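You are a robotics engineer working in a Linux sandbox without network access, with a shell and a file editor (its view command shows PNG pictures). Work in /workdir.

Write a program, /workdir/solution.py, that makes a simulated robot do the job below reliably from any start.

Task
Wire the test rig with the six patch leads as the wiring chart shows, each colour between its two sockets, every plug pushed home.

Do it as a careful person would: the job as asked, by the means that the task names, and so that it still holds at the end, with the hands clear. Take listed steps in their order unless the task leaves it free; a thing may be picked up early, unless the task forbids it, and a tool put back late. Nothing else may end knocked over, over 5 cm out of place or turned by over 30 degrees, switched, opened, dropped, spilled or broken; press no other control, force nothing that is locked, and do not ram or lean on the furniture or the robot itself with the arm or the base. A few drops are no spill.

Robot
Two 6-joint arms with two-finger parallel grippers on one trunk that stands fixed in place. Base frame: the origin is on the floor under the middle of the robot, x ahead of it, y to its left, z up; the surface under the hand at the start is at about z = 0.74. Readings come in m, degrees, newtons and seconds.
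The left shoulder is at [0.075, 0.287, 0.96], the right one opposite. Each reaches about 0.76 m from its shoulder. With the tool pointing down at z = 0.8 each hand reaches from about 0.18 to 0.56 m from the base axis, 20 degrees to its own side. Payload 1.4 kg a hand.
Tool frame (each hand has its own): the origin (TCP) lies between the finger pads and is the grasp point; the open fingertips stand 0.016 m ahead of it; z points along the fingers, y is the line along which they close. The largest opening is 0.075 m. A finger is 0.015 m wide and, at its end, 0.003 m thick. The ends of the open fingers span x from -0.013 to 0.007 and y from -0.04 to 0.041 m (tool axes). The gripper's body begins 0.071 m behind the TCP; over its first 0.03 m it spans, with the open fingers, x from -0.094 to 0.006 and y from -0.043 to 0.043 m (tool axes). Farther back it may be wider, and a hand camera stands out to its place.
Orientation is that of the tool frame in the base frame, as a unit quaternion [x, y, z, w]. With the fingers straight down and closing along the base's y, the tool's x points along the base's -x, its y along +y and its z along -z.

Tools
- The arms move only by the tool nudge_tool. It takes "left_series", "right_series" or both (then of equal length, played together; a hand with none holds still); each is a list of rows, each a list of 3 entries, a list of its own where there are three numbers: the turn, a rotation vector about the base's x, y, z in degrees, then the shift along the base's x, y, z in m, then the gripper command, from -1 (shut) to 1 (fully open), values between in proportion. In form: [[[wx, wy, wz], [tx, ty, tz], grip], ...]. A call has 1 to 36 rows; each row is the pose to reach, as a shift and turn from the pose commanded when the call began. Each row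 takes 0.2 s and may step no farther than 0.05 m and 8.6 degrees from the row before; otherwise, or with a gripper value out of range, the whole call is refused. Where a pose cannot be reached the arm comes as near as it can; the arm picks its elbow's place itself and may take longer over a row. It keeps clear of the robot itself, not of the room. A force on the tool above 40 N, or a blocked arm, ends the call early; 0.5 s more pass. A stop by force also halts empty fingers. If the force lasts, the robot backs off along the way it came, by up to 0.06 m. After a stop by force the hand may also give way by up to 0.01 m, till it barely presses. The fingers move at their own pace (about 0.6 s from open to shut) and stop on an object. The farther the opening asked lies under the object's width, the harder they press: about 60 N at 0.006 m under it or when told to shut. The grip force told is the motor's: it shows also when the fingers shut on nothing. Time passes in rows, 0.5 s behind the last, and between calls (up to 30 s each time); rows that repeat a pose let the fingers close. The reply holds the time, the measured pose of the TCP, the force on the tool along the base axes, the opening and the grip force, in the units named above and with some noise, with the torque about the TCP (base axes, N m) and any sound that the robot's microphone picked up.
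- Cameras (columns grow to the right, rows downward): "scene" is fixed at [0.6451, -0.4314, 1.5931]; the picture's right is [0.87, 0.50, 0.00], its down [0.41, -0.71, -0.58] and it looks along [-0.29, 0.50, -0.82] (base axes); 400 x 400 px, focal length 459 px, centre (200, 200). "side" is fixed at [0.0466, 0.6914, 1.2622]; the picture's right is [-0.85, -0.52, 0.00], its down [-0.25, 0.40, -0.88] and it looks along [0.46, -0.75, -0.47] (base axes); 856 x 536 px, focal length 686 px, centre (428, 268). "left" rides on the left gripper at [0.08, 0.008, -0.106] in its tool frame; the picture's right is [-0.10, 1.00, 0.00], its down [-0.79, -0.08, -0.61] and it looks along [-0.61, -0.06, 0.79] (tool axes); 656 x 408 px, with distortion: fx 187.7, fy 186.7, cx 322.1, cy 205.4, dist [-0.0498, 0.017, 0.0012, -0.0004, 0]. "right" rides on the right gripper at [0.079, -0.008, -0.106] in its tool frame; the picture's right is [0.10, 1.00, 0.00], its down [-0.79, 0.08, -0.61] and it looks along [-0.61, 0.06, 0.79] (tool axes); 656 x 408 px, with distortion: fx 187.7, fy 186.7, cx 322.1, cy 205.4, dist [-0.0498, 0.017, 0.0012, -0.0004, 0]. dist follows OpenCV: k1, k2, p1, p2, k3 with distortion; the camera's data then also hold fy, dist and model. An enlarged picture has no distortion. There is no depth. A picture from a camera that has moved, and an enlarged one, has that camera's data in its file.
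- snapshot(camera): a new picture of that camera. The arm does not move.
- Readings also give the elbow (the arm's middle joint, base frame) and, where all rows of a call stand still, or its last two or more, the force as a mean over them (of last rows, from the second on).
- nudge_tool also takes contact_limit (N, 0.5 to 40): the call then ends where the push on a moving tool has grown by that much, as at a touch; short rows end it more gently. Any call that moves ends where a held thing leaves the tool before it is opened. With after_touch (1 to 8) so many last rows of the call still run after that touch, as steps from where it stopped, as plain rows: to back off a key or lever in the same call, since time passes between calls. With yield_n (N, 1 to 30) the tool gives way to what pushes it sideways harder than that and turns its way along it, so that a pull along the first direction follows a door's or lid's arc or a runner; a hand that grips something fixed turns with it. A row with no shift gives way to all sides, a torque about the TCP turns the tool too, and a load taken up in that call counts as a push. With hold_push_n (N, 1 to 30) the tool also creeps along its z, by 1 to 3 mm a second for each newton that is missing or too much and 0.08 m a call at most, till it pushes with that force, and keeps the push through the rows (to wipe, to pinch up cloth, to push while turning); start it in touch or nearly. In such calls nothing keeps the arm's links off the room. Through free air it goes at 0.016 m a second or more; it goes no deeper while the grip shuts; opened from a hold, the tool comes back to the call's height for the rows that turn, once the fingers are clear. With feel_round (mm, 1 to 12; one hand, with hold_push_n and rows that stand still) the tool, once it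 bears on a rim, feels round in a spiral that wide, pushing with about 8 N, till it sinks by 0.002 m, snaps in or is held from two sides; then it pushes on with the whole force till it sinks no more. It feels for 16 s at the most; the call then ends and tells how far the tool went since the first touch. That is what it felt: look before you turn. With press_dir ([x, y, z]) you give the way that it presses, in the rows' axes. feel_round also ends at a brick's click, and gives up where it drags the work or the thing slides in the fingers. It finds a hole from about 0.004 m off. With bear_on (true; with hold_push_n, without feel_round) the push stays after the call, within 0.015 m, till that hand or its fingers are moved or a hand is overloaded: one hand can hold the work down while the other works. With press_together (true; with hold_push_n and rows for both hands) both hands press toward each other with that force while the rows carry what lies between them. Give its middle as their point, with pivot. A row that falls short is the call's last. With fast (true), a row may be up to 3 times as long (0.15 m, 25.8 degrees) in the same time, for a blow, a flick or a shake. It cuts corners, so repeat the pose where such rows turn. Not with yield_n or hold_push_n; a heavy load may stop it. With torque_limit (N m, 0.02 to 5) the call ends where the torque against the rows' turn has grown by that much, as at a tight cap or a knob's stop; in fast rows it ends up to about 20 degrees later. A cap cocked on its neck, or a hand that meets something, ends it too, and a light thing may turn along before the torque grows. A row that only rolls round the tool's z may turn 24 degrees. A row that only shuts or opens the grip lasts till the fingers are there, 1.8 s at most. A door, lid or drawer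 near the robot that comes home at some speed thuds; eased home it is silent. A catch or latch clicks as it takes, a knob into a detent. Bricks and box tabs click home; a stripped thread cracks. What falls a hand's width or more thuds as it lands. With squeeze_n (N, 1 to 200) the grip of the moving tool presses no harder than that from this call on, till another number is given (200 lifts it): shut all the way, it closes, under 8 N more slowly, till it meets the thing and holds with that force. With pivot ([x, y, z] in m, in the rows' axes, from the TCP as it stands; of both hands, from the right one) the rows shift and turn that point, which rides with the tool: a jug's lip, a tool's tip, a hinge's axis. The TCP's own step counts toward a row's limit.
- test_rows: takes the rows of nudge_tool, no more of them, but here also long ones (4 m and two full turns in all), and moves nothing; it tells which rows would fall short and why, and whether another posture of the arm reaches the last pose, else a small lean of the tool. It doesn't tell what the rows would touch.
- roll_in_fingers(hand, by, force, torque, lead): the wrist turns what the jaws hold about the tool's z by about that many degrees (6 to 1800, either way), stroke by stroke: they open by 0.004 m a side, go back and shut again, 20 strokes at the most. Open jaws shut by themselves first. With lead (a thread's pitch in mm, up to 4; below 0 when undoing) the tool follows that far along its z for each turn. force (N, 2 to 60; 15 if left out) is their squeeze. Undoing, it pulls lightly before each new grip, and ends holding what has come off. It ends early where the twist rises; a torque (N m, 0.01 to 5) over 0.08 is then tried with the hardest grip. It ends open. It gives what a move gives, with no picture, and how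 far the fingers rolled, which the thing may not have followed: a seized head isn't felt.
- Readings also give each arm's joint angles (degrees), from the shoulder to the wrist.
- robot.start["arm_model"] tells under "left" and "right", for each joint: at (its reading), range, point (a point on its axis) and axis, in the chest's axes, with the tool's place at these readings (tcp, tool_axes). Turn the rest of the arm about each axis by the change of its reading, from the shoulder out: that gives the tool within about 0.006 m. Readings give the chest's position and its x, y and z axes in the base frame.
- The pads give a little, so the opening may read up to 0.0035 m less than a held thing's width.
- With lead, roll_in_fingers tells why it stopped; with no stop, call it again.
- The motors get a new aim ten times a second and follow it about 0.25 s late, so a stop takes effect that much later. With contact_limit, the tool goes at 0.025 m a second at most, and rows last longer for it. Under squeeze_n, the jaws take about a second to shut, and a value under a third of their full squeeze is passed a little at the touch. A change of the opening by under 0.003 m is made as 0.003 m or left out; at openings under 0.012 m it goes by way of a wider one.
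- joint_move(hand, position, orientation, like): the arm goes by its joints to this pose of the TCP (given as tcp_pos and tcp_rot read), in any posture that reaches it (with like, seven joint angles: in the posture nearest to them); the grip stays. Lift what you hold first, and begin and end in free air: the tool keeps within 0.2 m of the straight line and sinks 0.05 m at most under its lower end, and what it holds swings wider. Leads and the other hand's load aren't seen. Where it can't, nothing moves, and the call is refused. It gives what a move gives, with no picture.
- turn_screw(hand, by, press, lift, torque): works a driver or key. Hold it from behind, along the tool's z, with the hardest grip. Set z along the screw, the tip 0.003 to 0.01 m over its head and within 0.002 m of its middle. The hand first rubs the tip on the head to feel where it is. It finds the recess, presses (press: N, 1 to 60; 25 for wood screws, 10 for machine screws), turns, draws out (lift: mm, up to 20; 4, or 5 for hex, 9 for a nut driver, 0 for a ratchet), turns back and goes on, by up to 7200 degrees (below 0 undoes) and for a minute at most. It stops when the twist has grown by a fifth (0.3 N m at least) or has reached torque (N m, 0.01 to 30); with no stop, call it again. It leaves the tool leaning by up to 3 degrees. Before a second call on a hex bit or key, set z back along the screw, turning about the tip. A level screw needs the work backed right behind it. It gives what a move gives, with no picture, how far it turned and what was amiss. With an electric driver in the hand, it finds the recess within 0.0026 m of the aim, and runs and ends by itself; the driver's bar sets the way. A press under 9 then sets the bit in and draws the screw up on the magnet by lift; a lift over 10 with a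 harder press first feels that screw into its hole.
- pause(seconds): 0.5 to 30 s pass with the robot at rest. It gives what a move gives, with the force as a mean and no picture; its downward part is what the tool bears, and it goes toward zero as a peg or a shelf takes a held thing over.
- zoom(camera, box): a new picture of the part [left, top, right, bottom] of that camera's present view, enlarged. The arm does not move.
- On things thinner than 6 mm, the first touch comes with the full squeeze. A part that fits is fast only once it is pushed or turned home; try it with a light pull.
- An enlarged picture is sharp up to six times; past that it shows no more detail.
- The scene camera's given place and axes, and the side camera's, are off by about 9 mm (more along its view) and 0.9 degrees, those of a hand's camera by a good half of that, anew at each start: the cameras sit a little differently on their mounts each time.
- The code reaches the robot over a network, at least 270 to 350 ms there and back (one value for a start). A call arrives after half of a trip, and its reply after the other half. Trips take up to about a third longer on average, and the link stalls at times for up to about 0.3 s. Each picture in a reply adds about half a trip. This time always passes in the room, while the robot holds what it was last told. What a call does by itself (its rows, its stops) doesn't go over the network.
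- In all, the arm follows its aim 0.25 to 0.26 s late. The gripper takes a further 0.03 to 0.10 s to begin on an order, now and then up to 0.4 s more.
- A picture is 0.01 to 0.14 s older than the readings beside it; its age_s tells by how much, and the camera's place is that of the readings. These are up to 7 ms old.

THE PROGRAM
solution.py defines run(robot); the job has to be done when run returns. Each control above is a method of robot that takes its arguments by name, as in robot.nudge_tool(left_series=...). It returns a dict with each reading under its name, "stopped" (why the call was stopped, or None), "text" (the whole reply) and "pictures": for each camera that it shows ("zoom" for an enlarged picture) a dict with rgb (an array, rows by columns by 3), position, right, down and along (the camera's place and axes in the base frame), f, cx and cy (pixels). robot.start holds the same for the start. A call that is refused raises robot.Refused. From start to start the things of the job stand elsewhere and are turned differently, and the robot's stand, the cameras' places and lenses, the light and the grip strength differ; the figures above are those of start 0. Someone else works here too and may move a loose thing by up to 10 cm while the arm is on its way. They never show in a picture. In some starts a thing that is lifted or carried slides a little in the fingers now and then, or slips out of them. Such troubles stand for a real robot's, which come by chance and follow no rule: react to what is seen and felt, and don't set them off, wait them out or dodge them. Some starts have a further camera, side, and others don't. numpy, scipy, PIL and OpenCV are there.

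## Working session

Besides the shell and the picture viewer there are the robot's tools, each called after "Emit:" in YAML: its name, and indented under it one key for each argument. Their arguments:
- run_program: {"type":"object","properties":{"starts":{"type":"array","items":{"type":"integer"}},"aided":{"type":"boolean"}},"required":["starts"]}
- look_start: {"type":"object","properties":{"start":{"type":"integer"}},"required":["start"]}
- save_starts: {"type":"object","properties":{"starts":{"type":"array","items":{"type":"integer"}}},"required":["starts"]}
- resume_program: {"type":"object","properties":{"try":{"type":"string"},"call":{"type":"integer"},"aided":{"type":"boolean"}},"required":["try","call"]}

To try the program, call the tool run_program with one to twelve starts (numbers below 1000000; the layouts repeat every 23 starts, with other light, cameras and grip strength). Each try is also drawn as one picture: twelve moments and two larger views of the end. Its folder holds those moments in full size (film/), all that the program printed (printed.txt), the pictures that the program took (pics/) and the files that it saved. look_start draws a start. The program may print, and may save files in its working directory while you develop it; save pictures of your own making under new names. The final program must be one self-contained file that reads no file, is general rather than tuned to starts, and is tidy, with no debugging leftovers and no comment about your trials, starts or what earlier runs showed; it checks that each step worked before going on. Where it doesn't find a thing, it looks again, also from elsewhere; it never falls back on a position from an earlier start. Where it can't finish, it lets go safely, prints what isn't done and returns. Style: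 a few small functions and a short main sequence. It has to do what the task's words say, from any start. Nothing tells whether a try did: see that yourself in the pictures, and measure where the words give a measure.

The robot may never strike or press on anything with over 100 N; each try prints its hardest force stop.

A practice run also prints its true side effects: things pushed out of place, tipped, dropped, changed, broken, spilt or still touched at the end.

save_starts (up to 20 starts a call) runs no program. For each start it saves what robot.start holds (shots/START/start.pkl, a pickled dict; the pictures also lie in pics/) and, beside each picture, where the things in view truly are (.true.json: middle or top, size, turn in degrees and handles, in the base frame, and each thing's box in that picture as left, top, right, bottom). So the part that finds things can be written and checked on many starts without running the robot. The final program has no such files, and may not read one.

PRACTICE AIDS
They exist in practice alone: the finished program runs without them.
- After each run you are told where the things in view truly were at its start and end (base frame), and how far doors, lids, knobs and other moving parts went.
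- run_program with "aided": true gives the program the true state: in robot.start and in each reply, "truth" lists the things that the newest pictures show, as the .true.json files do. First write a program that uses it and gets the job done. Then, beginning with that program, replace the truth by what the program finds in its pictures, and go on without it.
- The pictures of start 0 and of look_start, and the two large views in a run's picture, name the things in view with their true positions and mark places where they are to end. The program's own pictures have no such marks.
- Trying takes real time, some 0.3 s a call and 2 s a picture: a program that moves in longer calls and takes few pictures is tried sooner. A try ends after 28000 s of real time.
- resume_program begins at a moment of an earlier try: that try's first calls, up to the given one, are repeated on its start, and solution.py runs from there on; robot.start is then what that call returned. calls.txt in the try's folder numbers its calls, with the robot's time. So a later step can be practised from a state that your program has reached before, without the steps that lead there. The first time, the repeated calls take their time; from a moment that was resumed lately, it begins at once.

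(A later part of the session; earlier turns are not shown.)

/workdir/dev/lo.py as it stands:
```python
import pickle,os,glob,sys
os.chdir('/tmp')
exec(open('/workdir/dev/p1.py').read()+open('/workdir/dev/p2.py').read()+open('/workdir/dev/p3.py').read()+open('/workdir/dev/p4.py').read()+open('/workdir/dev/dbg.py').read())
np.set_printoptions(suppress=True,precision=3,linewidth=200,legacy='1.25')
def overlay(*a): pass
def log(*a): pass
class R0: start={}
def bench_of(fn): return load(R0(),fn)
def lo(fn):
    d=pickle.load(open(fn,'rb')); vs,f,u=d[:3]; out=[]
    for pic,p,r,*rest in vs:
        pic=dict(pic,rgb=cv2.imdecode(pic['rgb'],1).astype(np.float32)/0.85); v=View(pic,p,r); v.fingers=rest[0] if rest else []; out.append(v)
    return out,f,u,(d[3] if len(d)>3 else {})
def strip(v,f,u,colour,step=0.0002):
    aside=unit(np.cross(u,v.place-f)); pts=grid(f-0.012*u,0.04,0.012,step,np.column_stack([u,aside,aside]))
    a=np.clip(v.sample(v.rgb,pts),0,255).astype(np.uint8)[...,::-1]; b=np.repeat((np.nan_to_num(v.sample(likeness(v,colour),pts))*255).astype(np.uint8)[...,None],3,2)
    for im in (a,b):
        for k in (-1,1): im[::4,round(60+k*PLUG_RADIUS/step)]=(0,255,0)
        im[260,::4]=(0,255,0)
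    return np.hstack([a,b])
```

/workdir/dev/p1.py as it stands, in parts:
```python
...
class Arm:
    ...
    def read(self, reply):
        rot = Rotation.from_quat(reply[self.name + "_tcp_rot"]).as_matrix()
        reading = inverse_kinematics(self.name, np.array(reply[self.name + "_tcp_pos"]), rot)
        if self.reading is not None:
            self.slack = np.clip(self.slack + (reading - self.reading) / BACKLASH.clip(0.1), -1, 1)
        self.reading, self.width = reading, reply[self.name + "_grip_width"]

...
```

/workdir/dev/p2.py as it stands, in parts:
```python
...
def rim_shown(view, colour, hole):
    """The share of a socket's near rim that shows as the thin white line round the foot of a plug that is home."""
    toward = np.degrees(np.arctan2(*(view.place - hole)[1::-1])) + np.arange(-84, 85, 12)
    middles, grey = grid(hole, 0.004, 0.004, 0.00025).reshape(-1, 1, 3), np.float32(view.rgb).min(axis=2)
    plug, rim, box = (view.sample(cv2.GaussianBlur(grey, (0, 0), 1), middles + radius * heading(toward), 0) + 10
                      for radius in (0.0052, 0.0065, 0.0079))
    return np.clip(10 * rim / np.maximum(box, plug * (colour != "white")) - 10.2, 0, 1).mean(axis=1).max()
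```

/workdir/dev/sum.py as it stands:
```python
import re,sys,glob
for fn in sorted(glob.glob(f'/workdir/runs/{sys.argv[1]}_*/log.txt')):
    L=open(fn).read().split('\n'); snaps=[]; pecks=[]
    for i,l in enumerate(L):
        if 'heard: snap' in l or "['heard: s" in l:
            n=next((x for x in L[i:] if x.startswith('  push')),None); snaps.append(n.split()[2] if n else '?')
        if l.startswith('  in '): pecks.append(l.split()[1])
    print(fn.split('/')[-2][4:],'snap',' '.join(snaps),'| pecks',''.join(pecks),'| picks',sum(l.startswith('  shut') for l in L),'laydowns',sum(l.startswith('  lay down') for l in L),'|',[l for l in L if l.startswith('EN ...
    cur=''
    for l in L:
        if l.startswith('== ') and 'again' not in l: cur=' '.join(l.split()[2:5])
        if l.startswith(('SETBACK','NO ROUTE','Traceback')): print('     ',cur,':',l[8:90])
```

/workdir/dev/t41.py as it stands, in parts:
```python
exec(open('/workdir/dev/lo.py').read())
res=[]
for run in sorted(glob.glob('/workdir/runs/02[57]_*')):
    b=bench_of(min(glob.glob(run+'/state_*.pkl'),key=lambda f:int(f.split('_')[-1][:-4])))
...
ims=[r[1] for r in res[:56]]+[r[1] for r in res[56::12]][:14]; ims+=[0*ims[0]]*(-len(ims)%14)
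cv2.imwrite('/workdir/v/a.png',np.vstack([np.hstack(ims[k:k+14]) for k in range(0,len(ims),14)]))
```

Emit:
run_program:
  starts: [112,113,114,103,106,110,98,122,120,127,116,115]
  aided: true

```text
start 112: the program ran to its end; ended at 1224 s after 618 calls; force stops 0; side effects: none; picture: runs/032_start112/film.png
truly, at the start (base frame, m): red patch lead middle [0.489, -0.335, 0.742]; red plug middle [0.597, -0.354, 0.746], turned 89.0 degrees; red plug middle [0.598, -0.32, 0.746], turned 89.0 degrees; orange patch lead middle [0.429, 0.226, 0.742]; orange plug middle [0.536, 0.195, 0.746], turned 83.0 degrees; orange plug middle [0.54, 0.229, 0.746], turned 83.0 degrees; black patch lead middle [0.413, -0.147, 0.742]; black plug middle [0.403, -0.037, 0.746], turned -166.0 degrees; black plug middle [0.37, -0.046, 0.746], turned -166.0 degrees; yellow patch lead middle [0.329, -0.003, 0.743]; yellow plug middle [0.305, -0.11, 0.746], turned -3.0 degrees; yellow plug middle [0.339, -0.114, 0.746], turned -3.0 degrees; white patch lead middle [0.354, 0.077, 0.743]; white plug middle [0.452, 0.127, 0.746], turned 128.0 degrees; white plug middle [0.433, 0.155, 0.746], turned 124.0 degrees; blue patch lead middle [0.354, -0.232, 0.742]
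truly, at the end (base frame, m): red patch lead middle [0.568, 0.087, 0.793]; red plug middle [0.498, 0.068, 0.783], turned -75.0 degrees; red plug middle [0.562, 0.068, 0.783], turned -68.0 degrees; orange patch lead middle [0.498, 0.028, 0.804]; orange plug middle [0.498, 0.032, 0.783], turned -142.0 degrees; orange plug middle [0.498, -0.032, 0.783], turned 83.0 degrees; black patch lead middle [0.514, -0.032, 0.808]; black plug middle [0.562, 0.032, 0.783], turned 120.0 degrees; black plug middle [0.498, -0.071, 0.783], turned -107.0 degrees; yellow patch lead middle [0.572, -0.063, 0.794]; yellow plug middle [0.562, -0.054, 0.783], turned -92.0 degrees; yellow plug middle [0.498, -0.11, 0.783], turned -46.0 degrees; white patch lead middle [0.512, -0.151, 0.802]; white plug middle [0.562, -0.14, 0.783], turned 169.0 degrees; white plug middle [0.498, -0.188, 0.783], turned 122.0 degrees; blue patch lead middle [0.561, -0.168, 0.811]
All twelve plugs are home.

start 113: the program ran to its end; ended at 1578 s after 779 calls; force stops 1, the hardest at 44 N; side effects: none; picture: runs/032_start113/film.png
truly, at the start (base frame, m): red patch lead middle [0.33, -0.292, 0.742]; red plug middle [0.437, -0.317, 0.746], turned 86.0 degrees; red plug middle [0.44, -0.283, 0.746], turned 86.0 degrees; orange patch lead middle [0.454, 0.249, 0.742]; orange plug middle [0.561, 0.219, 0.746], turned 86.0 degrees; orange plug middle [0.564, 0.253, 0.746], turned 86.0 degrees; black patch lead middle [0.35, -0.026, 0.742]; black plug middle [0.368, 0.083, 0.746], turned 180.0 degrees; black plug middle [0.334, 0.083, 0.746], turned 180.0 degrees; yellow patch lead middle [0.297, -0.03, 0.742]; yellow plug middle [0.269, -0.137, 0.746], turned -6.0 degrees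; yellow plug middle [0.302, -0.141, 0.746], turned -6.0 degrees; white patch lead middle [0.369, 0.151, 0.742]; white plug middle [0.473, 0.189, 0.746], turned 119.0 degrees; white plug middle [0.456, 0.218, 0.746], turned 119.0 degrees; blue patch lead middle [0.302, -0.181, 0.742]
truly, at the end (base frame, m): red patch lead middle [0.469, 0.102, 0.808]; red plug middle [0.512, 0.118, 0.783], turned -169.0 degrees; red plug middle [0.448, 0.118, 0.783], turned -76.0 degrees; orange patch lead middle [0.442, 0.077, 0.798]; orange plug middle [0.448, 0.082, 0.785], turned -142.0 degrees; orange plug middle [0.448, 0.018, 0.783], turned 83.0 degrees; black patch lead middle [0.526, 0.019, 0.811]; black plug middle [0.448, -0.021, 0.783], turned -97.0 degrees; black plug middle [0.512, 0.082, 0.783], turned -43.0 degrees; yellow patch lead middle [0.525, -0.042, 0.798]; yellow plug middle [0.448, -0.06, 0.783], turned -37.0 degrees; yellow plug middle [0.512, -0.004, 0.783], turned 99.0 degrees; white patch lead middle [0.527, -0.118, 0.806]; white plug middle [0.448, -0.138, 0.783], turned -46.0 degrees; white plug middle [0.512, -0.09, 0.787], turned 88.0 degrees; blue patch lead middle [0.49, -0.103, 0.792]
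The plug in ammeter in snapped in, but a cable may be caught under it.
All twelve plugs are home.

start 114: the program ran to its end; ended at 1839 s after 943 calls; force stops 0; side effects: none; picture: runs/032_start114/film.png
truly, at the start (base frame, m): red patch lead middle [0.237, -0.174, 0.742]; red plug middle [0.338, -0.219, 0.746], turned 75.0 degrees; red plug middle [0.347, -0.186, 0.746], turned 75.0 degrees; orange patch lead middle [0.251, 0.224, 0.743]; orange plug middle [0.356, 0.188, 0.746], turned 79.0 degrees; orange plug middle [0.361, 0.224, 0.746], turned 81.0 degrees; black patch lead middle [0.342, -0.113, 0.743]; black plug middle [0.348, -0.019, 0.746], turned 163.0 degrees; black plug middle [0.316, -0.009, 0.746], turned 163.0 degrees; yellow patch lead middle [0.309, -0.038, 0.742]; yellow plug middle [0.246, -0.129, 0.746], turned -26.0 degrees; yellow plug middle [0.277, -0.144, 0.746], turned -26.0 degrees; white patch lead middle [0.385, 0.209, 0.742]; white plug middle [0.478, 0.15, 0.746], turned 67.0 degrees; white plug middle [0.492, 0.181, 0.746], turned 67.0 degrees; blue patch lead middle [0.358, -0.316, 0.742]
truly, at the end (base frame, m): red patch lead middle [0.464, 0.051, 0.818]; red plug middle [0.512, 0.068, 0.783], turned -122.0 degrees; red plug middle [0.448, 0.068, 0.783], turned 104.0 degrees; orange patch lead middle [0.425, 0.023, 0.803]; orange plug middle [0.448, 0.032, 0.783], turned -142.0 degrees; orange plug middle [0.448, -0.032, 0.783], turned 84.0 degrees; black patch lead middle [0.451, -0.016, 0.789]; black plug middle [0.448, -0.071, 0.783], turned 124.0 degrees; black plug middle [0.512, 0.032, 0.783], turned -128.0 degrees; yellow patch lead middle [0.523, -0.085, 0.793]; yellow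 plug middle [0.448, -0.11, 0.783], turned -54.0 degrees; yellow plug middle [0.512, -0.054, 0.783], turned 99.0 degrees; white patch lead middle [0.477, -0.118, 0.808]; white plug middle [0.512, -0.14, 0.783], turned -91.0 degrees; white plug middle [0.448, -0.188, 0.783], turned -55.0 degrees; blue patch lead middle [0.477, -0.176, 0.805]
yellow lead: the fingers missed the plug
yellow lead: the fingers missed the plug
yellow lead: no loose plug lies within reach
black lead: the plug does not snap home
black lead: no loose plug lies within reach
All twelve plugs are home.

start 103: the program ran to its end; ended at 1331 s after 665 calls; force stops 0; side effects: none; picture: runs/032_start103/film.png
truly, at the start (base frame, m): red patch lead middle [0.389, -0.344, 0.742]; red plug middle [0.491, -0.303, 0.746], turned 121.0 degrees; red plug middle [0.474, -0.274, 0.746], turned 121.0 degrees; orange patch lead middle [0.503, 0.213, 0.742]; orange plug middle [0.61, 0.241, 0.746], turned 113.0 degrees; orange plug middle [0.597, 0.273, 0.746], turned 113.0 degrees; black patch lead middle [0.42, -0.069, 0.742]; black plug middle [0.407, 0.042, 0.746], turned -160.0 degrees; black plug middle [0.375, 0.031, 0.746], turned -160.0 degrees; yellow patch lead middle [0.362, 0.067, 0.742]; yellow plug middle [0.311, -0.029, 0.746], turned -25.0 degrees; yellow plug middle [0.342, -0.044, 0.746], turned -25.0 degrees; white patch lead middle [0.399, 0.198, 0.744]; white plug middle [0.507, 0.174, 0.746], turned 87.0 degrees; white plug middle [0.509, 0.208, 0.746], turned 85.0 degrees; blue patch lead middle [0.409, -0.212, 0.742]
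truly, at the end (base frame, m): red patch lead middle [0.55, 0.071, 0.812]; red plug middle [0.562, 0.118, 0.783], turned 161.0 degrees; red plug middle [0.498, 0.118, 0.783], turned -82.0 degrees; orange patch lead middle [0.447, 0.054, 0.863]; orange plug middle [0.498, 0.018, 0.783], turned 91.0 degrees; orange plug middle [0.498, 0.082, 0.783], turned 45.0 degrees; black patch lead middle [0.573, 0.017, 0.811]; black plug middle [0.498, -0.021, 0.783], turned -100.0 degrees; black plug middle [0.562, 0.082, 0.783], turned -45.0 degrees; yellow patch lead middle [0.568, -0.061, 0.811]; yellow plug middle [0.562, -0.004, 0.783], turned 80.0 degrees; yellow plug middle [0.498, -0.06, 0.783], turned -99.0 degrees; white patch lead middle [0.583, -0.128, 0.814]; white plug middle [0.498, -0.138, 0.783], turned -48.0 degrees; white plug middle [0.562, -0.09, 0.783], turned 88.0 degrees; blue patch lead middle [0.564, -0.072, 0.831]
All twelve plugs are home.

start 106: the program ran to its end; ended at 1425 s after 692 calls; force stops 0; side effects: none; picture: runs/032_start106/film.png
truly, at the start (base frame, m): red patch lead middle [0.312, -0.241, 0.744]; red plug middle [0.403, -0.301, 0.746], turned 68.0 degrees; red plug middle [0.42, -0.272, 0.746], turned 65.0 degrees; orange patch lead middle [0.41, 0.269, 0.742]; orange plug middle [0.516, 0.238, 0.746], turned 82.0 degrees; orange plug middle [0.521, 0.271, 0.746], turned 82.0 degrees; black patch lead middle [0.31, 0.027, 0.766]; black plug middle [0.308, 0.121, 0.746], turned -160.0 degrees; black plug middle [0.275, 0.109, 0.746], turned -160.0 degrees; yellow patch lead middle [0.308, -0.046, 0.742]; yellow plug middle [0.292, -0.156, 0.746], turned 0.0 degrees; yellow plug middle [0.325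, -0.156, 0.746], turned 0.0 degrees; white patch lead middle [0.444, 0.175, 0.742]; white plug middle [0.554, 0.16, 0.746], turned 91.0 degrees; white plug middle [0.553, 0.194, 0.746], turned 91.0 degrees; blue patch lead middle [0.296, -0.197, 0.745]
truly, at the end (base frame, m): red patch lead middle [0.459, 0.081, 0.828]; red plug middle [0.462, 0.118, 0.783], turned 127.0 degrees; red plug middle [0.398, 0.118, 0.783], turned 150.0 degrees; orange patch lead middle [0.457, 0.041, 0.818]; orange plug middle [0.398, 0.018, 0.783], turned 83.0 degrees; orange plug middle [0.398, 0.082, 0.783], turned 37.0 degrees; black patch lead middle [0.475, 0.016, 0.809]; black plug middle [0.398, -0.021, 0.783], turned -64.0 degrees; black plug middle [0.462, 0.082, 0.783], turned 124.0 degrees; yellow patch lead middle [0.476, -0.038, 0.802]; yellow plug middle [0.398, -0.06, 0.783], turned -37.0 degrees; yellow plug middle [0.462, -0.004, 0.783], turned 96.0 degrees; white patch lead middle [0.444, -0.116, 0.869]; white plug middle [0.398, -0.138, 0.783], turned -46.0 degrees; white plug middle [0.462, -0.09, 0.783], turned 37.0 degrees; blue patch lead middle [0.419, -0.088, 0.819]
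white lead: the plug does not snap home
All twelve plugs are home.

start 110: the program ran to its end; ended at 1258 s after 618 calls; force stops 0; side effects: none; picture: runs/032_start110/film.png
truly, at the start (base frame, m): red patch lead middle [0.293, -0.298, 0.742]; red plug middle [0.402, -0.317, 0.746], turned 89.0 degrees; red plug middle [0.403, -0.283, 0.746], turned 89.0 degrees; orange patch lead middle [0.497, 0.293, 0.742]; orange plug middle [0.601, 0.255, 0.746], turned 79.0 degrees; orange plug middle [0.608, 0.288, 0.746], turned 79.0 degrees; black patch lead middle [0.372, -0.07, 0.742]; black plug middle [0.36, 0.041, 0.746], turned -160.0 degrees; black plug middle [0.328, 0.03, 0.746], turned -160.0 degrees; yellow patch lead middle [0.27, -0.033, 0.742]; yellow plug middle [0.245, -0.141, 0.746], turned -4.0 degrees; yellow plug middle [0.279, -0.144, 0.746], turned -4.0 degrees; white patch lead middle [0.322, 0.194, 0.742]; white plug middle [0.433, 0.186, 0.746], turned 95.0 degrees; white plug middle [0.43, 0.22, 0.746], turned 95.0 degrees; blue patch lead middle [0.37, -0.205, 0.742]
truly, at the end (base frame, m): red patch lead middle [0.523, 0.134, 0.801]; red plug middle [0.512, 0.118, 0.783], turned 147.0 degrees; red plug middle [0.448, 0.118, 0.783], turned -78.0 degrees; orange patch lead middle [0.498, 0.039, 0.833]; orange plug middle [0.448, 0.018, 0.783], turned 82.0 degrees; orange plug middle [0.448, 0.082, 0.783], turned 37.0 degrees; black patch lead middle [0.468, 0.015, 0.805]; black plug middle [0.512, 0.082, 0.783], turned 133.0 degrees; black plug middle [0.448, -0.021, 0.783], turned -99.0 degrees; yellow patch lead middle [0.524, -0.035, 0.792]; yellow plug middle [0.512, -0.004, 0.783], turned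 -82.0 degrees; yellow plug middle [0.448, -0.06, 0.783], turned -38.0 degrees; white patch lead middle [0.462, -0.081, 0.832]; white plug middle [0.448, -0.138, 0.783], turned 132.0 degrees; white plug middle [0.512, -0.09, 0.783], turned -2.0 degrees; blue patch lead middle [0.462, -0.097, 0.829]
All twelve plugs are home.

start 98: the program ran to its end; ended at 1784 s after 945 calls; force stops 0; side effects: rig red a on the floor; rig red b on the floor; picture: runs/032_start98/film.png
truly, at the start (base frame, m): red patch lead middle [0.376, -0.204, 0.743]; red plug middle [0.473, -0.254, 0.746], turned 67.0 degrees; red plug middle [0.482, -0.232, 0.746], turned 71.0 degrees; orange patch lead middle [0.441, 0.321, 0.742]; orange plug middle [0.551, 0.309, 0.746], turned 93.0 degrees; orange plug middle [0.549, 0.343, 0.746], turned 93.0 degrees; black patch lead middle [0.419, -0.068, 0.742]; black plug middle [0.419, 0.043, 0.746], turned -171.0 degrees; black plug middle [0.385, 0.038, 0.746], turned -171.0 degrees; yellow patch lead middle [0.367, 0.046, 0.742]; yellow plug middle [0.311, -0.045, 0.746], turned -33.0 degrees; yellow plug middle [0.339, -0.063, 0.746], turned -33.0 degrees; white patch lead middle [0.401, 0.206, 0.742]; white plug middle [0.509, 0.232, 0.746], turned 112.0 degrees; white plug middle [0.496, 0.263, 0.746], turned 112.0 degrees; blue patch lead middle [0.444, -0.172, 0.742]
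truly, at the end (base frame, m): red patch lead middle [0.264, -0.011, 0.003]; red plug middle [0.241, 0.088, 0.007], turned -146.0 degrees; red plug middle [0.269, 0.096, 0.006], turned 168.0 degrees; orange patch lead middle [0.53, 0.09, 0.873]; orange plug middle [0.498, 0.068, 0.783], turned 90.0 degrees; orange plug middle [0.498, 0.132, 0.783], turned 44.0 degrees; black patch lead middle [0.56, 0.052, 0.829]; black plug middle [0.562, 0.132, 0.783], turned 99.0 degrees; black plug middle [0.498, 0.029, 0.783], turned -92.0 degrees; yellow patch lead middle [0.572, 0.006, 0.796]; yellow plug middle [0.498, -0.01, 0.783], turned -101.0 degrees; yellow plug middle [0.562, 0.046, 0.783], turned -46.0 degrees; white patch lead middle [0.519, -0.039, 0.827]; white plug middle [0.562, -0.04, 0.783], turned -145.0 degrees; white plug middle [0.498, -0.088, 0.783], turned 89.0 degrees; blue patch lead middle [0.566, -0.022, 0.837]
The plug in speaker left snapped in, but a cable may be caught under it.
red lead: no loose plug lies within reach
red lead: no loose plug lies within reach
red lead: no loose plug lies within reach
red lead: no loose plug lies within reach
red lead: no loose plug lies within reach
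red lead: no loose plug lies within reach
red lead: no loose plug lies within reach
red lead: no loose plug lies within reach
red lead: no loose plug lies within reach
red lead: no loose plug lies within reach
red lead: no loose plug lies within reach
red lead: no loose plug lies within reach
red lead: no loose plug lies within reach
red lead: no loose plug lies within reach
red lead: no loose plug lies within reach
red lead: no loose plug lies within reach
Not done, no plug is home in: supply +, ammeter in

start 122: the program ran to its end; ended at 2436 s after 1244 calls; force stops 0; side effects: none; picture: runs/032_start122/film.png
truly, at the start (base frame, m): red patch lead middle [0.376, -0.383, 0.742]; red plug middle [0.483, -0.408, 0.746], turned 85.0 degrees; red plug middle [0.486, -0.374, 0.746], turned 85.0 degrees; orange patch lead middle [0.414, 0.135, 0.742]; orange plug middle [0.522, 0.161, 0.746], turned 113.0 degrees; orange plug middle [0.509, 0.192, 0.746], turned 113.0 degrees; black patch lead middle [0.409, -0.147, 0.742]; black plug middle [0.401, -0.037, 0.746], turned -167.0 degrees; black plug middle [0.368, -0.045, 0.746], turned -167.0 degrees; yellow patch lead middle [0.314, -0.134, 0.742]; yellow plug middle [0.325, -0.244, 0.746], turned 15.0 degrees; yellow plug middle [0.358, -0.235, 0.746], turned 15.0 degrees; white patch lead middle [0.305, 0.071, 0.742]; white plug middle [0.407, 0.028, 0.746], turned 76.0 degrees; white plug middle [0.415, 0.061, 0.746], turned 76.0 degrees; blue patch lead middle [0.373, -0.299, 0.742]
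truly, at the end (base frame, m): red patch lead middle [0.546, 0.035, 0.797]; red plug middle [0.562, 0.018, 0.783], turned -92.0 degrees; red plug middle [0.498, 0.018, 0.783], turned 121.0 degrees; orange patch lead middle [0.552, -0.032, 0.818]; orange plug middle [0.498, -0.082, 0.783], turned -57.0 degrees; orange plug middle [0.498, -0.018, 0.783], turned 98.0 degrees; black patch lead middle [0.506, -0.099, 0.815]; black plug middle [0.562, -0.018, 0.783], turned -90.0 degrees; black plug middle [0.498, -0.121, 0.783], turned -57.0 degrees; yellow patch lead middle [0.555, -0.093, 0.793]; yellow plug middle [0.562, -0.104, 0.783], turned -91.0 degrees; yellow plug middle [0.498, -0.16, 0.783], turned -49.0 degrees; white patch lead middle [0.386, -0.184, 0.766]; white plug middle [0.327, -0.192, 0.747], turned 76.0 degrees; white plug middle [0.436, -0.139, 0.761], turned -79.0 degrees; blue patch lead middle [0.528, -0.178, 0.807]
white lead: the plug does not snap home
white lead: the plug is not seen in the fingers
white lead: the plug is not seen in the fingers
white lead: the helping hand missed the plug
white lead: the plug does not snap home
white lead: the helping hand missed the plug
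white lead: the plug is not seen in the fingers
white lead: the plug is not seen in the fingers
white lead: no loose plug lies within reach
white lead: the plug does not snap home
white lead: no loose plug lies within reach
white lead: no loose plug lies within reach
white lead: no loose plug lies within reach
white lead: no loose plug lies within reach
white lead: no loose plug lies within reach
white lead: no loose plug lies within reach
Not done, no plug is home in: speaker left, left

start 120: the program ran to its end; ended at 1348 s after 665 calls; force stops 1, the hardest at 40 N; side effects: none; picture: runs/032_start120/film.png
truly, at the start (base frame, m): red patch lead middle [0.442, -0.323, 0.742]; red plug middle [0.546, -0.359, 0.746], turned 80.0 degrees; red plug middle [0.552, -0.325, 0.746], turned 80.0 degrees; orange patch lead middle [0.515, 0.232, 0.742]; orange plug middle [0.618, 0.192, 0.746], turned 78.0 degrees; orange plug middle [0.625, 0.225, 0.746], turned 78.0 degrees; black patch lead middle [0.413, -0.158, 0.742]; black plug middle [0.394, -0.048, 0.746], turned -160.0 degrees; black plug middle [0.362, -0.06, 0.746], turned -160.0 degrees; yellow patch lead middle [0.324, -0.095, 0.742]; yellow plug middle [0.296, -0.202, 0.746], turned -6.0 degrees; yellow plug middle [0.329, -0.205, 0.746], turned -6.0 degrees; white patch lead middle [0.411, 0.204, 0.742]; white plug middle [0.504, 0.144, 0.746], turned 66.0 degrees; white plug middle [0.518, 0.175, 0.746], turned 66.0 degrees; blue patch lead middle [0.313, -0.257, 0.742]
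truly, at the end (base frame, m): red patch lead middle [0.546, 0.023, 0.819]; red plug middle [0.562, 0.068, 0.783], turned 136.0 degrees; red plug middle [0.498, 0.068, 0.783], turned -79.0 degrees; orange patch lead middle [0.544, -0.022, 0.835]; orange plug middle [0.498, -0.032, 0.783], turned 83.0 degrees; orange plug middle [0.498, 0.032, 0.783], turned 75.0 degrees; black patch lead middle [0.569, -0.028, 0.812]; black plug middle [0.562, 0.032, 0.783], turned 127.0 degrees; black plug middle [0.498, -0.071, 0.783], turned -108.0 degrees; yellow patch lead middle [0.561, -0.07, 0.81]; yellow plug middle [0.498, -0.11, 0.783], turned -47.0 degrees; yellow plug middle [0.562, -0.054, 0.783], turned -2.0 degrees; white patch lead middle [0.542, -0.113, 0.826]; white plug middle [0.562, -0.14, 0.783], turned -73.0 degrees; white plug middle [0.498, -0.188, 0.783], turned -55.0 degrees; blue patch lead middle [0.556, -0.124, 0.815]
All twelve plugs are home.

start 127: the program ran to its end; ended at 1278 s after 628 calls; force stops 0; side effects: none; picture: runs/032_start127/film.png
truly, at the start (base frame, m): red patch lead middle [0.371, -0.367, 0.742]; red plug middle [0.48, -0.35, 0.746], turned 108.0 degrees; red plug middle [0.47, -0.318, 0.746], turned 108.0 degrees; orange patch lead middle [0.448, 0.224, 0.742]; orange plug middle [0.538, 0.159, 0.746], turned 63.0 degrees; orange plug middle [0.553, 0.189, 0.746], turned 63.0 degrees; black patch lead middle [0.268, -0.043, 0.742]; black plug middle [0.298, 0.058, 0.746], turned 162.0 degrees; black plug middle [0.266, 0.069, 0.746], turned 162.0 degrees; yellow patch lead middle [0.217, -0.02, 0.742]; yellow plug middle [0.213, -0.131, 0.746], turned 7.0 degrees; yellow plug middle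 [0.246, -0.127, 0.746], turned 7.0 degrees; white patch lead middle [0.338, 0.115, 0.742]; white plug middle [0.443, 0.15, 0.746], turned 117.0 degrees; white plug middle [0.428, 0.18, 0.746], turned 117.0 degrees; blue patch lead middle [0.307, -0.236, 0.742]
truly, at the end (base frame, m): red patch lead middle [0.438, 0.065, 0.813]; red plug middle [0.462, 0.068, 0.783], turned -151.0 degrees; red plug middle [0.398, 0.068, 0.783], turned 163.0 degrees; orange patch lead middle [0.445, -0.002, 0.851]; orange plug middle [0.398, -0.032, 0.783], turned 85.0 degrees; orange plug middle [0.398, 0.032, 0.783], turned -18.0 degrees; black patch lead middle [0.474, -0.037, 0.826]; black plug middle [0.398, -0.071, 0.783], turned -96.0 degrees; black plug middle [0.462, 0.032, 0.783], turned -51.0 degrees; yellow patch lead middle [0.477, -0.088, 0.794]; yellow plug middle [0.462, -0.054, 0.783], turned -78.0 degrees; yellow plug middle [0.398, -0.11, 0.783], turned -35.0 degrees; white patch lead middle [0.415, -0.131, 0.807]; white plug middle [0.398, -0.188, 0.783], turned 122.0 degrees; white plug middle [0.462, -0.14, 0.783], turned 0.0 degrees; blue patch lead middle [0.439, -0.154, 0.794]
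All twelve plugs are home.

start 116: the program ran to its end; ended at 1268 s after 639 calls; force stops 0; side effects: none; picture: runs/032_start116/film.png
truly, at the start (base frame, m): red patch lead middle [0.48, -0.157, 0.742]; red plug middle [0.589, -0.165, 0.746], turned 91.0 degrees; red plug middle [0.588, -0.131, 0.746], turned 91.0 degrees; orange patch lead middle [0.534, 0.357, 0.742]; orange plug middle [0.644, 0.344, 0.746], turned 92.0 degrees; orange plug middle [0.642, 0.378, 0.746], turned 92.0 degrees; black patch lead middle [0.413, 0.111, 0.742]; black plug middle [0.399, 0.221, 0.746], turned -164.0 degrees; black plug middle [0.366, 0.212, 0.746], turned -164.0 degrees; yellow patch lead middle [0.363, 0.05, 0.742]; yellow plug middle [0.33, -0.056, 0.746], turned -9.0 degrees; yellow plug middle [0.363, -0.061, 0.746], turned -9.0 degrees; white patch lead middle [0.415, 0.306, 0.742]; white plug middle [0.525, 0.292, 0.746], turned 92.0 degrees; white plug middle [0.524, 0.326, 0.746], turned 92.0 degrees; blue patch lead middle [0.334, -0.092, 0.742]
truly, at the end (base frame, m): red patch lead middle [0.521, 0.187, 0.835]; red plug middle [0.562, 0.218, 0.783], turned 129.0 degrees; red plug middle [0.498, 0.218, 0.783], turned -80.0 degrees; orange patch lead middle [0.553, 0.149, 0.842]; orange plug middle [0.498, 0.118, 0.783], turned 91.0 degrees; orange plug middle [0.498, 0.182, 0.783], turned 55.0 degrees; black patch lead middle [0.575, 0.119, 0.812]; black plug middle [0.498, 0.079, 0.783], turned -90.0 degrees; black plug middle [0.562, 0.182, 0.783], turned -36.0 degrees; yellow patch lead middle [0.561, 0.034, 0.815]; yellow plug middle [0.498, 0.04, 0.783], turned 81.0 degrees; yellow plug middle [0.562,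 0.096, 0.783], turned 44.0 degrees; white patch lead middle [0.564, -0.053, 0.852]; white plug middle [0.498, -0.038, 0.783], turned 101.0 degrees; white plug middle [0.562, 0.01, 0.783], turned 36.0 degrees; blue patch lead middle [0.559, 0.033, 0.838]
All twelve plugs are home.

start 115: the program ran to its end; ended at 1255 s after 619 calls; force stops 0; side effects: none; picture: runs/032_start115/film.png
truly, at the start (base frame, m): red patch lead middle [0.254, -0.334, 0.742]; red plug middle [0.354, -0.287, 0.746], turned 124.0 degrees; red plug middle [0.335, -0.259, 0.746], turned 124.0 degrees; orange patch lead middle [0.279, 0.238, 0.742]; orange plug middle [0.39, 0.243, 0.746], turned 101.0 degrees; orange plug middle [0.383, 0.276, 0.746], turned 101.0 degrees; black patch lead middle [0.371, -0.047, 0.744]; black plug middle [0.353, 0.063, 0.746], turned -157.0 degrees; black plug middle [0.322, 0.049, 0.746], turned -157.0 degrees; yellow patch lead middle [0.298, -0.048, 0.742]; yellow plug middle [0.319, -0.157, 0.746], turned 20.0 degrees; yellow plug middle [0.351, -0.145, 0.746], turned 20.0 degrees; white patch lead middle [0.397, 0.208, 0.742]; white plug middle [0.501, 0.18, 0.746], turned 78.0 degrees; white plug middle [0.508, 0.214, 0.746], turned 78.0 degrees; blue patch lead middle [0.347, -0.213, 0.742]
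truly, at the end (base frame, m): red patch lead middle [0.525, 0.101, 0.802]; red plug middle [0.448, 0.118, 0.783], turned -77.0 degrees; red plug middle [0.512, 0.118, 0.783], turned -33.0 degrees; orange patch lead middle [0.482, 0.052, 0.797]; orange plug middle [0.448, 0.018, 0.783], turned 83.0 degrees; orange plug middle [0.448, 0.082, 0.783], turned 38.0 degrees; black patch lead middle [0.471, 0.014, 0.819]; black plug middle [0.512, 0.082, 0.783], turned 128.0 degrees; black plug middle [0.448, -0.021, 0.783], turned -99.0 degrees; yellow patch lead middle [0.523, -0.035, 0.791]; yellow plug middle [0.448, -0.06, 0.783], turned -39.0 degrees; yellow plug middle [0.512, -0.004, 0.783], turned 143.0 degrees; white patch lead middle [0.525, -0.135, 0.81]; white plug middle [0.448, -0.138, 0.783], turned -46.0 degrees; white plug middle [0.512, -0.09, 0.783], turned 131.0 degrees; blue patch lead middle [0.47, -0.094, 0.813]
All twelve plugs are home.
```

```bash
cd /workdir; python3 dev/sum.py 032 | cut -c1-170 | awk '!/no loose plug/ || c++<3'; grep -h calib runs/032_start*/log.txt | awk 'NR%17==0' | head -0; for s in 112 113 114 103 106 110 98 122 120 127 116 115; do grep calib runs/032_start$s/log.txt | tail -1; done
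```

```text
start103 snap 22 22 11 30 22 22 22 22 22 22 22 30 | pecks 000000000101 | picks 15 laydowns 3 | ['END None'] stops 3 reach 0
start106 snap 22 22 22 22 22 22 22 22 22 22 22 22 | pecks 0000000000000 | picks 16 laydowns 4 | ['END None'] stops 0 reach 0
      white speaker left : 903.9 the plug does not snap home
start110 snap 22 22 22 22 22 22 22 22 22 22 22 22 | pecks 000000021000 | picks 13 laydowns 1 | ['END None'] stops 0 reach 0
start112 snap 22 22 22 11 22 22 22 22 22 22 22 22 | pecks 000000000200 | picks 13 laydowns 1 | ['END None'] stops 0 reach 0
start113 snap 22 22 22 22 30 22 30 22 22 22 27 22 22 22 22 | pecks 000300000000000 | picks 14 laydowns 2 | ['END None'] stops 1 reach 0
start114 snap 22 22 22 30 27 22 27 27 22 27 22 22 22 11 22 22 | pecks 01001000000000001 | picks 18 laydowns 4 | ['END None'] stops 0 reach 0
      yellow monitor video : 256.4 the fingers missed the plug
      yellow monitor video : 281.7 the fingers missed the plug
      yellow monitor video : 296.0 no loose plug lies within reach
      black supply - : 755.1 the plug does not snap home
      black supply - : 830.4 no loose plug lies within reach
start115 snap 22 22 22 22 22 22 22 22 22 22 22 22 | pecks 000000000000 | picks 14 laydowns 2 | ['END None'] stops 0 reach 0
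start116 snap 22 22 22 22 22 11 22 27 22 27 22 22 | pecks 000200000000 | picks 14 laydowns 2 | ['END None'] stops 0 reach 0
start120 snap 22 22 22 22 22 22 22 22 22 22 22 22 | pecks 000000000200 | picks 15 laydowns 3 | ['END None'] stops 1 reach 0
start122 snap 22 22 22 22 22 22 22 22 11 22 22 22 | pecks 010000000000000 | picks 21 laydowns 11 | ['END None'] stops 0 reach 0
      white speaker left : 914.7 the plug does not snap home
      white speaker left : 957.3 the plug is not seen in the fingers
      white speaker left : 1007.3 the plug is not seen in the fingers
      white speaker left : 1072.2 the helping hand missed the plug
      white speaker left : 1211.0 the plug does not snap home
      white left right : 1272.2 the helping hand missed the plug
      white left right : 1341.0 the plug is not seen in the fingers
      white left right : 1395.1 the plug is not seen in the fingers
      white speaker left : 1901.8 no loose plug lies within reach
      white speaker left : 2018.4 the plug does not snap home
start127 snap 22 22 22 11 22 22 22 22 22 22 22 22 22 | pecks 0000000010000 | picks 12 laydowns 0 | ['END None'] stops 0 reach 0
start98 snap 11 30 22 22 22 22 22 22 22 22 22 22 | pecks 101021000010 | picks 11 laydowns 1 | ['END None'] stops 0 reach 0
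calib 0.8819 [0.4873, -0.1196, 0.7761, -0.8639] [9, 8]
calib 0.818 [0.4451, -0.0658, 0.7776, -0.9093] [9, 8]
calib 0.8152 [0.4466, -0.1221, 0.777, -0.8846] [9, 7]
calib 1.5464 [0.5202, -0.0417, 0.7756, 2.2246] [9, 7]
calib 0.7377 [0.3933, -0.0634, 0.7769, -0.3799] [9, 8]
calib 0.7459 [0.4471, -0.0583, 0.7772, 0.3766] [8, 8]
calib 1.1067 [0.501, 0.02, 0.7763, 3.9906] [9, 8]
calib 0.7238 [0.4991, -0.1578, 0.7765, 0.0041] [9, 8]
calib 0.7024 [0.4918, -0.1117, 0.7771, -0.1261] [9, 8]
calib 0.8068 [0.3895, -0.1204, 0.7774, -1.4858] [9, 8]
calib 0.8721 [0.4961, 0.0624, 0.7758, 2.2205] [9, 8]
calib 0.6424 [0.4418, -0.0627, 0.7775, -0.1748] [9, 8]
```

```bash
cd /workdir && grep -n "^== .*white speaker" -A32 runs/032_start113/log.txt | grep -v "option\|located" | cut -c1-150 | head -45; grep -n "^== .*ammeter out" -A75 runs/032_start113/log.txt | grep -v "option\|located\|held\|lay \|meeting\|vise\|regrip" | cut -c1-130
```

```text
215:== 916.7 white speaker left right 0.0494 20 200 [0.5086, -0.0968, 0.7776]
218-  shut 934.8 right 77.4477 [0.0018] [-1.3314, -1.854, -1.567] 0.0108
219-  meeting 0.5367 [0.2939, -0.1438, 0.88] [0.37, -0.04, 0.9] [0.6425, 0.5391, -0.5446] 1
220-  held [-1.356, -1.2353, -0.2266] slant 77.1 77.4 0.1898 0.625
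221-  vise 956.2 [0.001] [-0.0006, 0.0, 0.0111] 0.0108
222-  regrip 965.2 [0.0014] [-0.1934, 0.0, 0.9366] 0.0108
223-  held [0.4019, -1.2982, 0.7302] slant 20.0 20.2 -0.0148 0.5625
224-  ring [0.0, 0.0, 0.0] 0.72
225-  own ring 0.6919000148773193
226-  sweep 988.4 [2.1929, 2.0615, -1.0297] [6.2, 5.2, 0.0]
227-  held [0.1339, 0.392, -0.1765] slant 20.2 20.5 0.1173 1.0
228-  ring [-0.5574, -0.4604, 0.0] 0.9558
229-  own ring 0.957099974155426
230-  down 0 [0.0, 0.0, 0.0] [0.2647, 0.3589, 0.0] -2.8063
231-  push 999.0 11 [0.0, 0.0] [-0.9077, -1.5568, -6.3276] [-2.8, -1.8, 6.7] 0.0108
232-  in 0 [-2.1542, -1.4736, -12.3276]
233-NOTE 1001.5 None ['heard: snap']
234-  push 1001.5 22 [0.0, 0.0] [0.659, -1.452, -1.3614] [0.3, 0.2, 20.2] 0.0108
235-  push 1003.4 27 [0.0, 0.0] [1.4569, -1.9295, -3.1017] [-0.7, -1.0, 23.8] 0.0108
236-  push 1006.5 2 [0.0, 0.0] [0.6752, 0.0141, -0.5355] [-2.4, -1.3, 0.8] 0.0108
237-  rim 1.0
238-STATE 486 speaker left
239-== 1010.5 orange 5 V left 0.0708 20 150 [0.4463, 0.0122, 0.7776]
243-  shut 1033.6 left -64.3724 [0.003] [0.8578, -0.1944, 1.3177] 0.0108
244-  lay out left [0.2751, 0.1122] [0.0, 1.0] 0.0935 [0.2874, 0.0508, 1.1162] [-0.2519, 0.9673, 0.031] [-0.095, 0.9188, -0.383]
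245-  meeting 0.1982 [0.2963, 0.0122, 0.88] [0.34, 0.0, 0.9] [0.6998, -0.5872, -0.4067] 1
246-  held [-0.9267, -2.372, -0.9421] slant -64.3 -65.2 0.2389 0.75
247-  vise 1059.0 [0.0013] [-0.0018, 0.0, 0.0114] 0.0108
262:== 1107.1 orange ammeter out left 0.0486 20 150 [0.4473, 0.0762, 0.7776]
265-  shut 1124.0 left 85.3704 [0.0012] [-0.4982, -0.8605, 0.9639] 0.0104
271-  ring [0.48, 0.6231, 0.0] 0.8838
272-  own ring 0.8884999752044678
273-  down 0 [0.0, 0.0, 0.0] [0.9305, 0.3191, 0.0] -0.3022
274-  push 1181.2 11 [0.0, 0.0] [-0.0753, 0.8141, -1.4213] [0.2, -0.8, 8.9] 0.0108
275-  in 0 [0.242, 0.9834, -7.4213]
276-  push 1183.5 22 [0.0, 0.0] [0.399, 0.2428, 3.8388] [-2.0, 2.1, 22.8] 0.0108
277-NOTE 1185.4 None ['heard: snap']
278-  push 1185.4 27 [0.0, 0.0] [3.1168, 0.33, -0.9597] [1.9, -2.3, 27.4] 0.0108
279-  push 1187.1 30 [0.0, 0.0] [3.3981, 0.3862, -2.0049] [0.1, -0.8, 29.7] 0.0108
280-  push 1190.1 2 [0.0, 0.0] [0.9906, 0.7023, 1.3549] [-3.8, 1.2, 1.4] 0.0108
281-  rim 1.0
282-STATE 580 ammeter out
283-== 1194.2 red ammeter in left 0.0679 20 170 [0.4479, 0.1122, 0.7776]
287-  shut 1214.1 right -61.5317 [0.0002] [0.549, 0.3234, 2.5333] 0.0104
293-  shut 1258.8 left 84.8568 [0.0017] [-0.3717, 1.1349, 0.0269] 0.0108
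301-  ring [0.0, 0.0, 0.0] 0.72
302-  own ring 0.6699000000953674
303-  sweep 1325.2 [5.8177, -1.8664, 2.5647] [3.3, -0.7, -0.5]
305-  ring [0.0, 0.0, 0.0] 0.72
306-  own ring 0.6323999762535095
307-  down 0 [0.0, 0.0, 0.0] [3.0517, -0.0925, 0.0] -1.9619
308-  push 1335.4 11 [0.0, 0.0] [-0.0424, 1.475, -2.3792] [2.7, -0.8, 10.6] 0.0104
309-  in 0 [0.5341, 1.4926, -8.3792]
310-NOTE 1337.7 None ['heard: snap']
311-  push 1337.7 22 [0.0, 0.0] [1.8229, -0.2458, 1.8586] [-0.8, 0.9, 22.8] 0.0104
312-  push 1339.6 27 [0.0, 0.0] [4.1807, -0.5525, -2.2208] [-0.5, 0.1, 25.7] 0.0104
313-  push 1342.5 2 [0.0, 0.0] [1.4707, -0.15, 0.5082] [-4.4, 2.6, 1.7] 0.0104
314-  rim 0.792900025844574
315-  rim 0.8084999918937683
316-  rim 0.8666999936103821
317-== again 1348.9 ammeter in
318-  push 1363.1 -6 [0.0, 0.0] [1.8727, -0.992, -3.0486] [-0.7, 0.1, -6.4] 0.0108
319-  push 1364.8 -9 [0.0, 0.0] [2.2067, -0.408, -2.9233] [1.1, -0.4, -9.3] 0.0108
320-  push 1366.5 -12 [0.0, 0.0] [2.4842, -0.9322, -3.1217] [0.4, -0.2, -10.6] 0.0108
321-NOTE 1368.2 None ['heard: pop']
322-  push 1368.2 -15 [0.0, 0.0] [-38.0182, 10.8772, 42.9973] [-4.1, 1.6, -1.8] 0.0108
325-  ring [0.0, 0.0, 0.0] 0.72
326-  own ring 0.6401000022888184
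327-  sweep 1392.3 [5.3757, -2.3407, 2.3176] [4.3, -1.8, -0.5]
329-  ring [0.0, 0.0, 0.0] 0.72
330-  own ring 0.652999997138977
331-  down 0 [0.0, 0.0, 0.0] [3.327, -0.293, 0.0] -2.3512
332-  push 1402.5 11 [0.0, 0.0] [-0.9083, 0.5766, -3.1634] [3.3, -2.1, 10.5] 0.0108
333-  in 0 [-0.3974, 0.5065, -9.1634]
334-NOTE 1404.9 None ['heard: snap']
335-  push 1404.9 22 [0.0, 0.0] [1.9541, 0.6685, 1.1244] [-1.8, 0.4, 22.8] 0.0108
336-  push 1406.8 27 [0.0, 0.0] [4.2333, 0.1154, -2.4226] [1.7, -1.0, 26.7] 0.0108
337-  push 1409.6 2 [0.0, 0.0] [1.6707, 0.5969, -0.2975] [-2.5, 1.7, 0.4] 0.0108
```

```bash
cd /workdir && cat > dev/t42.py <<'EOT'
exec(open('/workdir/dev/lo.py').read())
# t42 RUN_start colour[,colour] : pre-insertion looks and rim views in time order
run='/workdir/runs/'+sys.argv[1]; ims=[]
for fn in sorted(glob.glob(run+'/[or]*.pkl'),key=lambda f:f[-7:-4]):
    vs,f,u,ex=lo(fn)
    if ex['colour'] not in sys.argv[2].split(','): continue
    rim=os.path.basename(fn)[0]=='r'
    if rim or (np.linalg.norm(f)<0.1 and np.linalg.norm(vs[-1].place-vs[0].place)<0.02):
        im=cv2.resize((255*np.clip(vs[-1].rgb[:,122:534]/255,0,1)**0.8).astype(np.uint8)[...,::-1],(300,300),interpolation=cv2.INTER_AREA)
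        t=[(t['centre'][2]) for t in (ex.get('truth') or []) if t['name']==ex['colour']+' plug']
        cv2.putText(im,os.path.basename(fn)[:4]+(' %.2f %s'%(rim_shown(vs[0],ex['colour'],f),t) if rim else ''),(2,12),0,0.45,(0,255,0),1); ims.append(im)
if len(sys.argv)>3: ims=ims[slice(*map(int,sys.argv[3].split(':')))]
print(len(ims)); ims+=[0*ims[0]]*(-len(ims)%5)
cv2.imwrite('/workdir/v/a.png',np.vstack([np.hstack(ims[k:k+5]) for k in range(0,len(ims),5)]))
EOT
python3 dev/t42.py 032_start113 white,orange,red 0:20
```

```text
20
```

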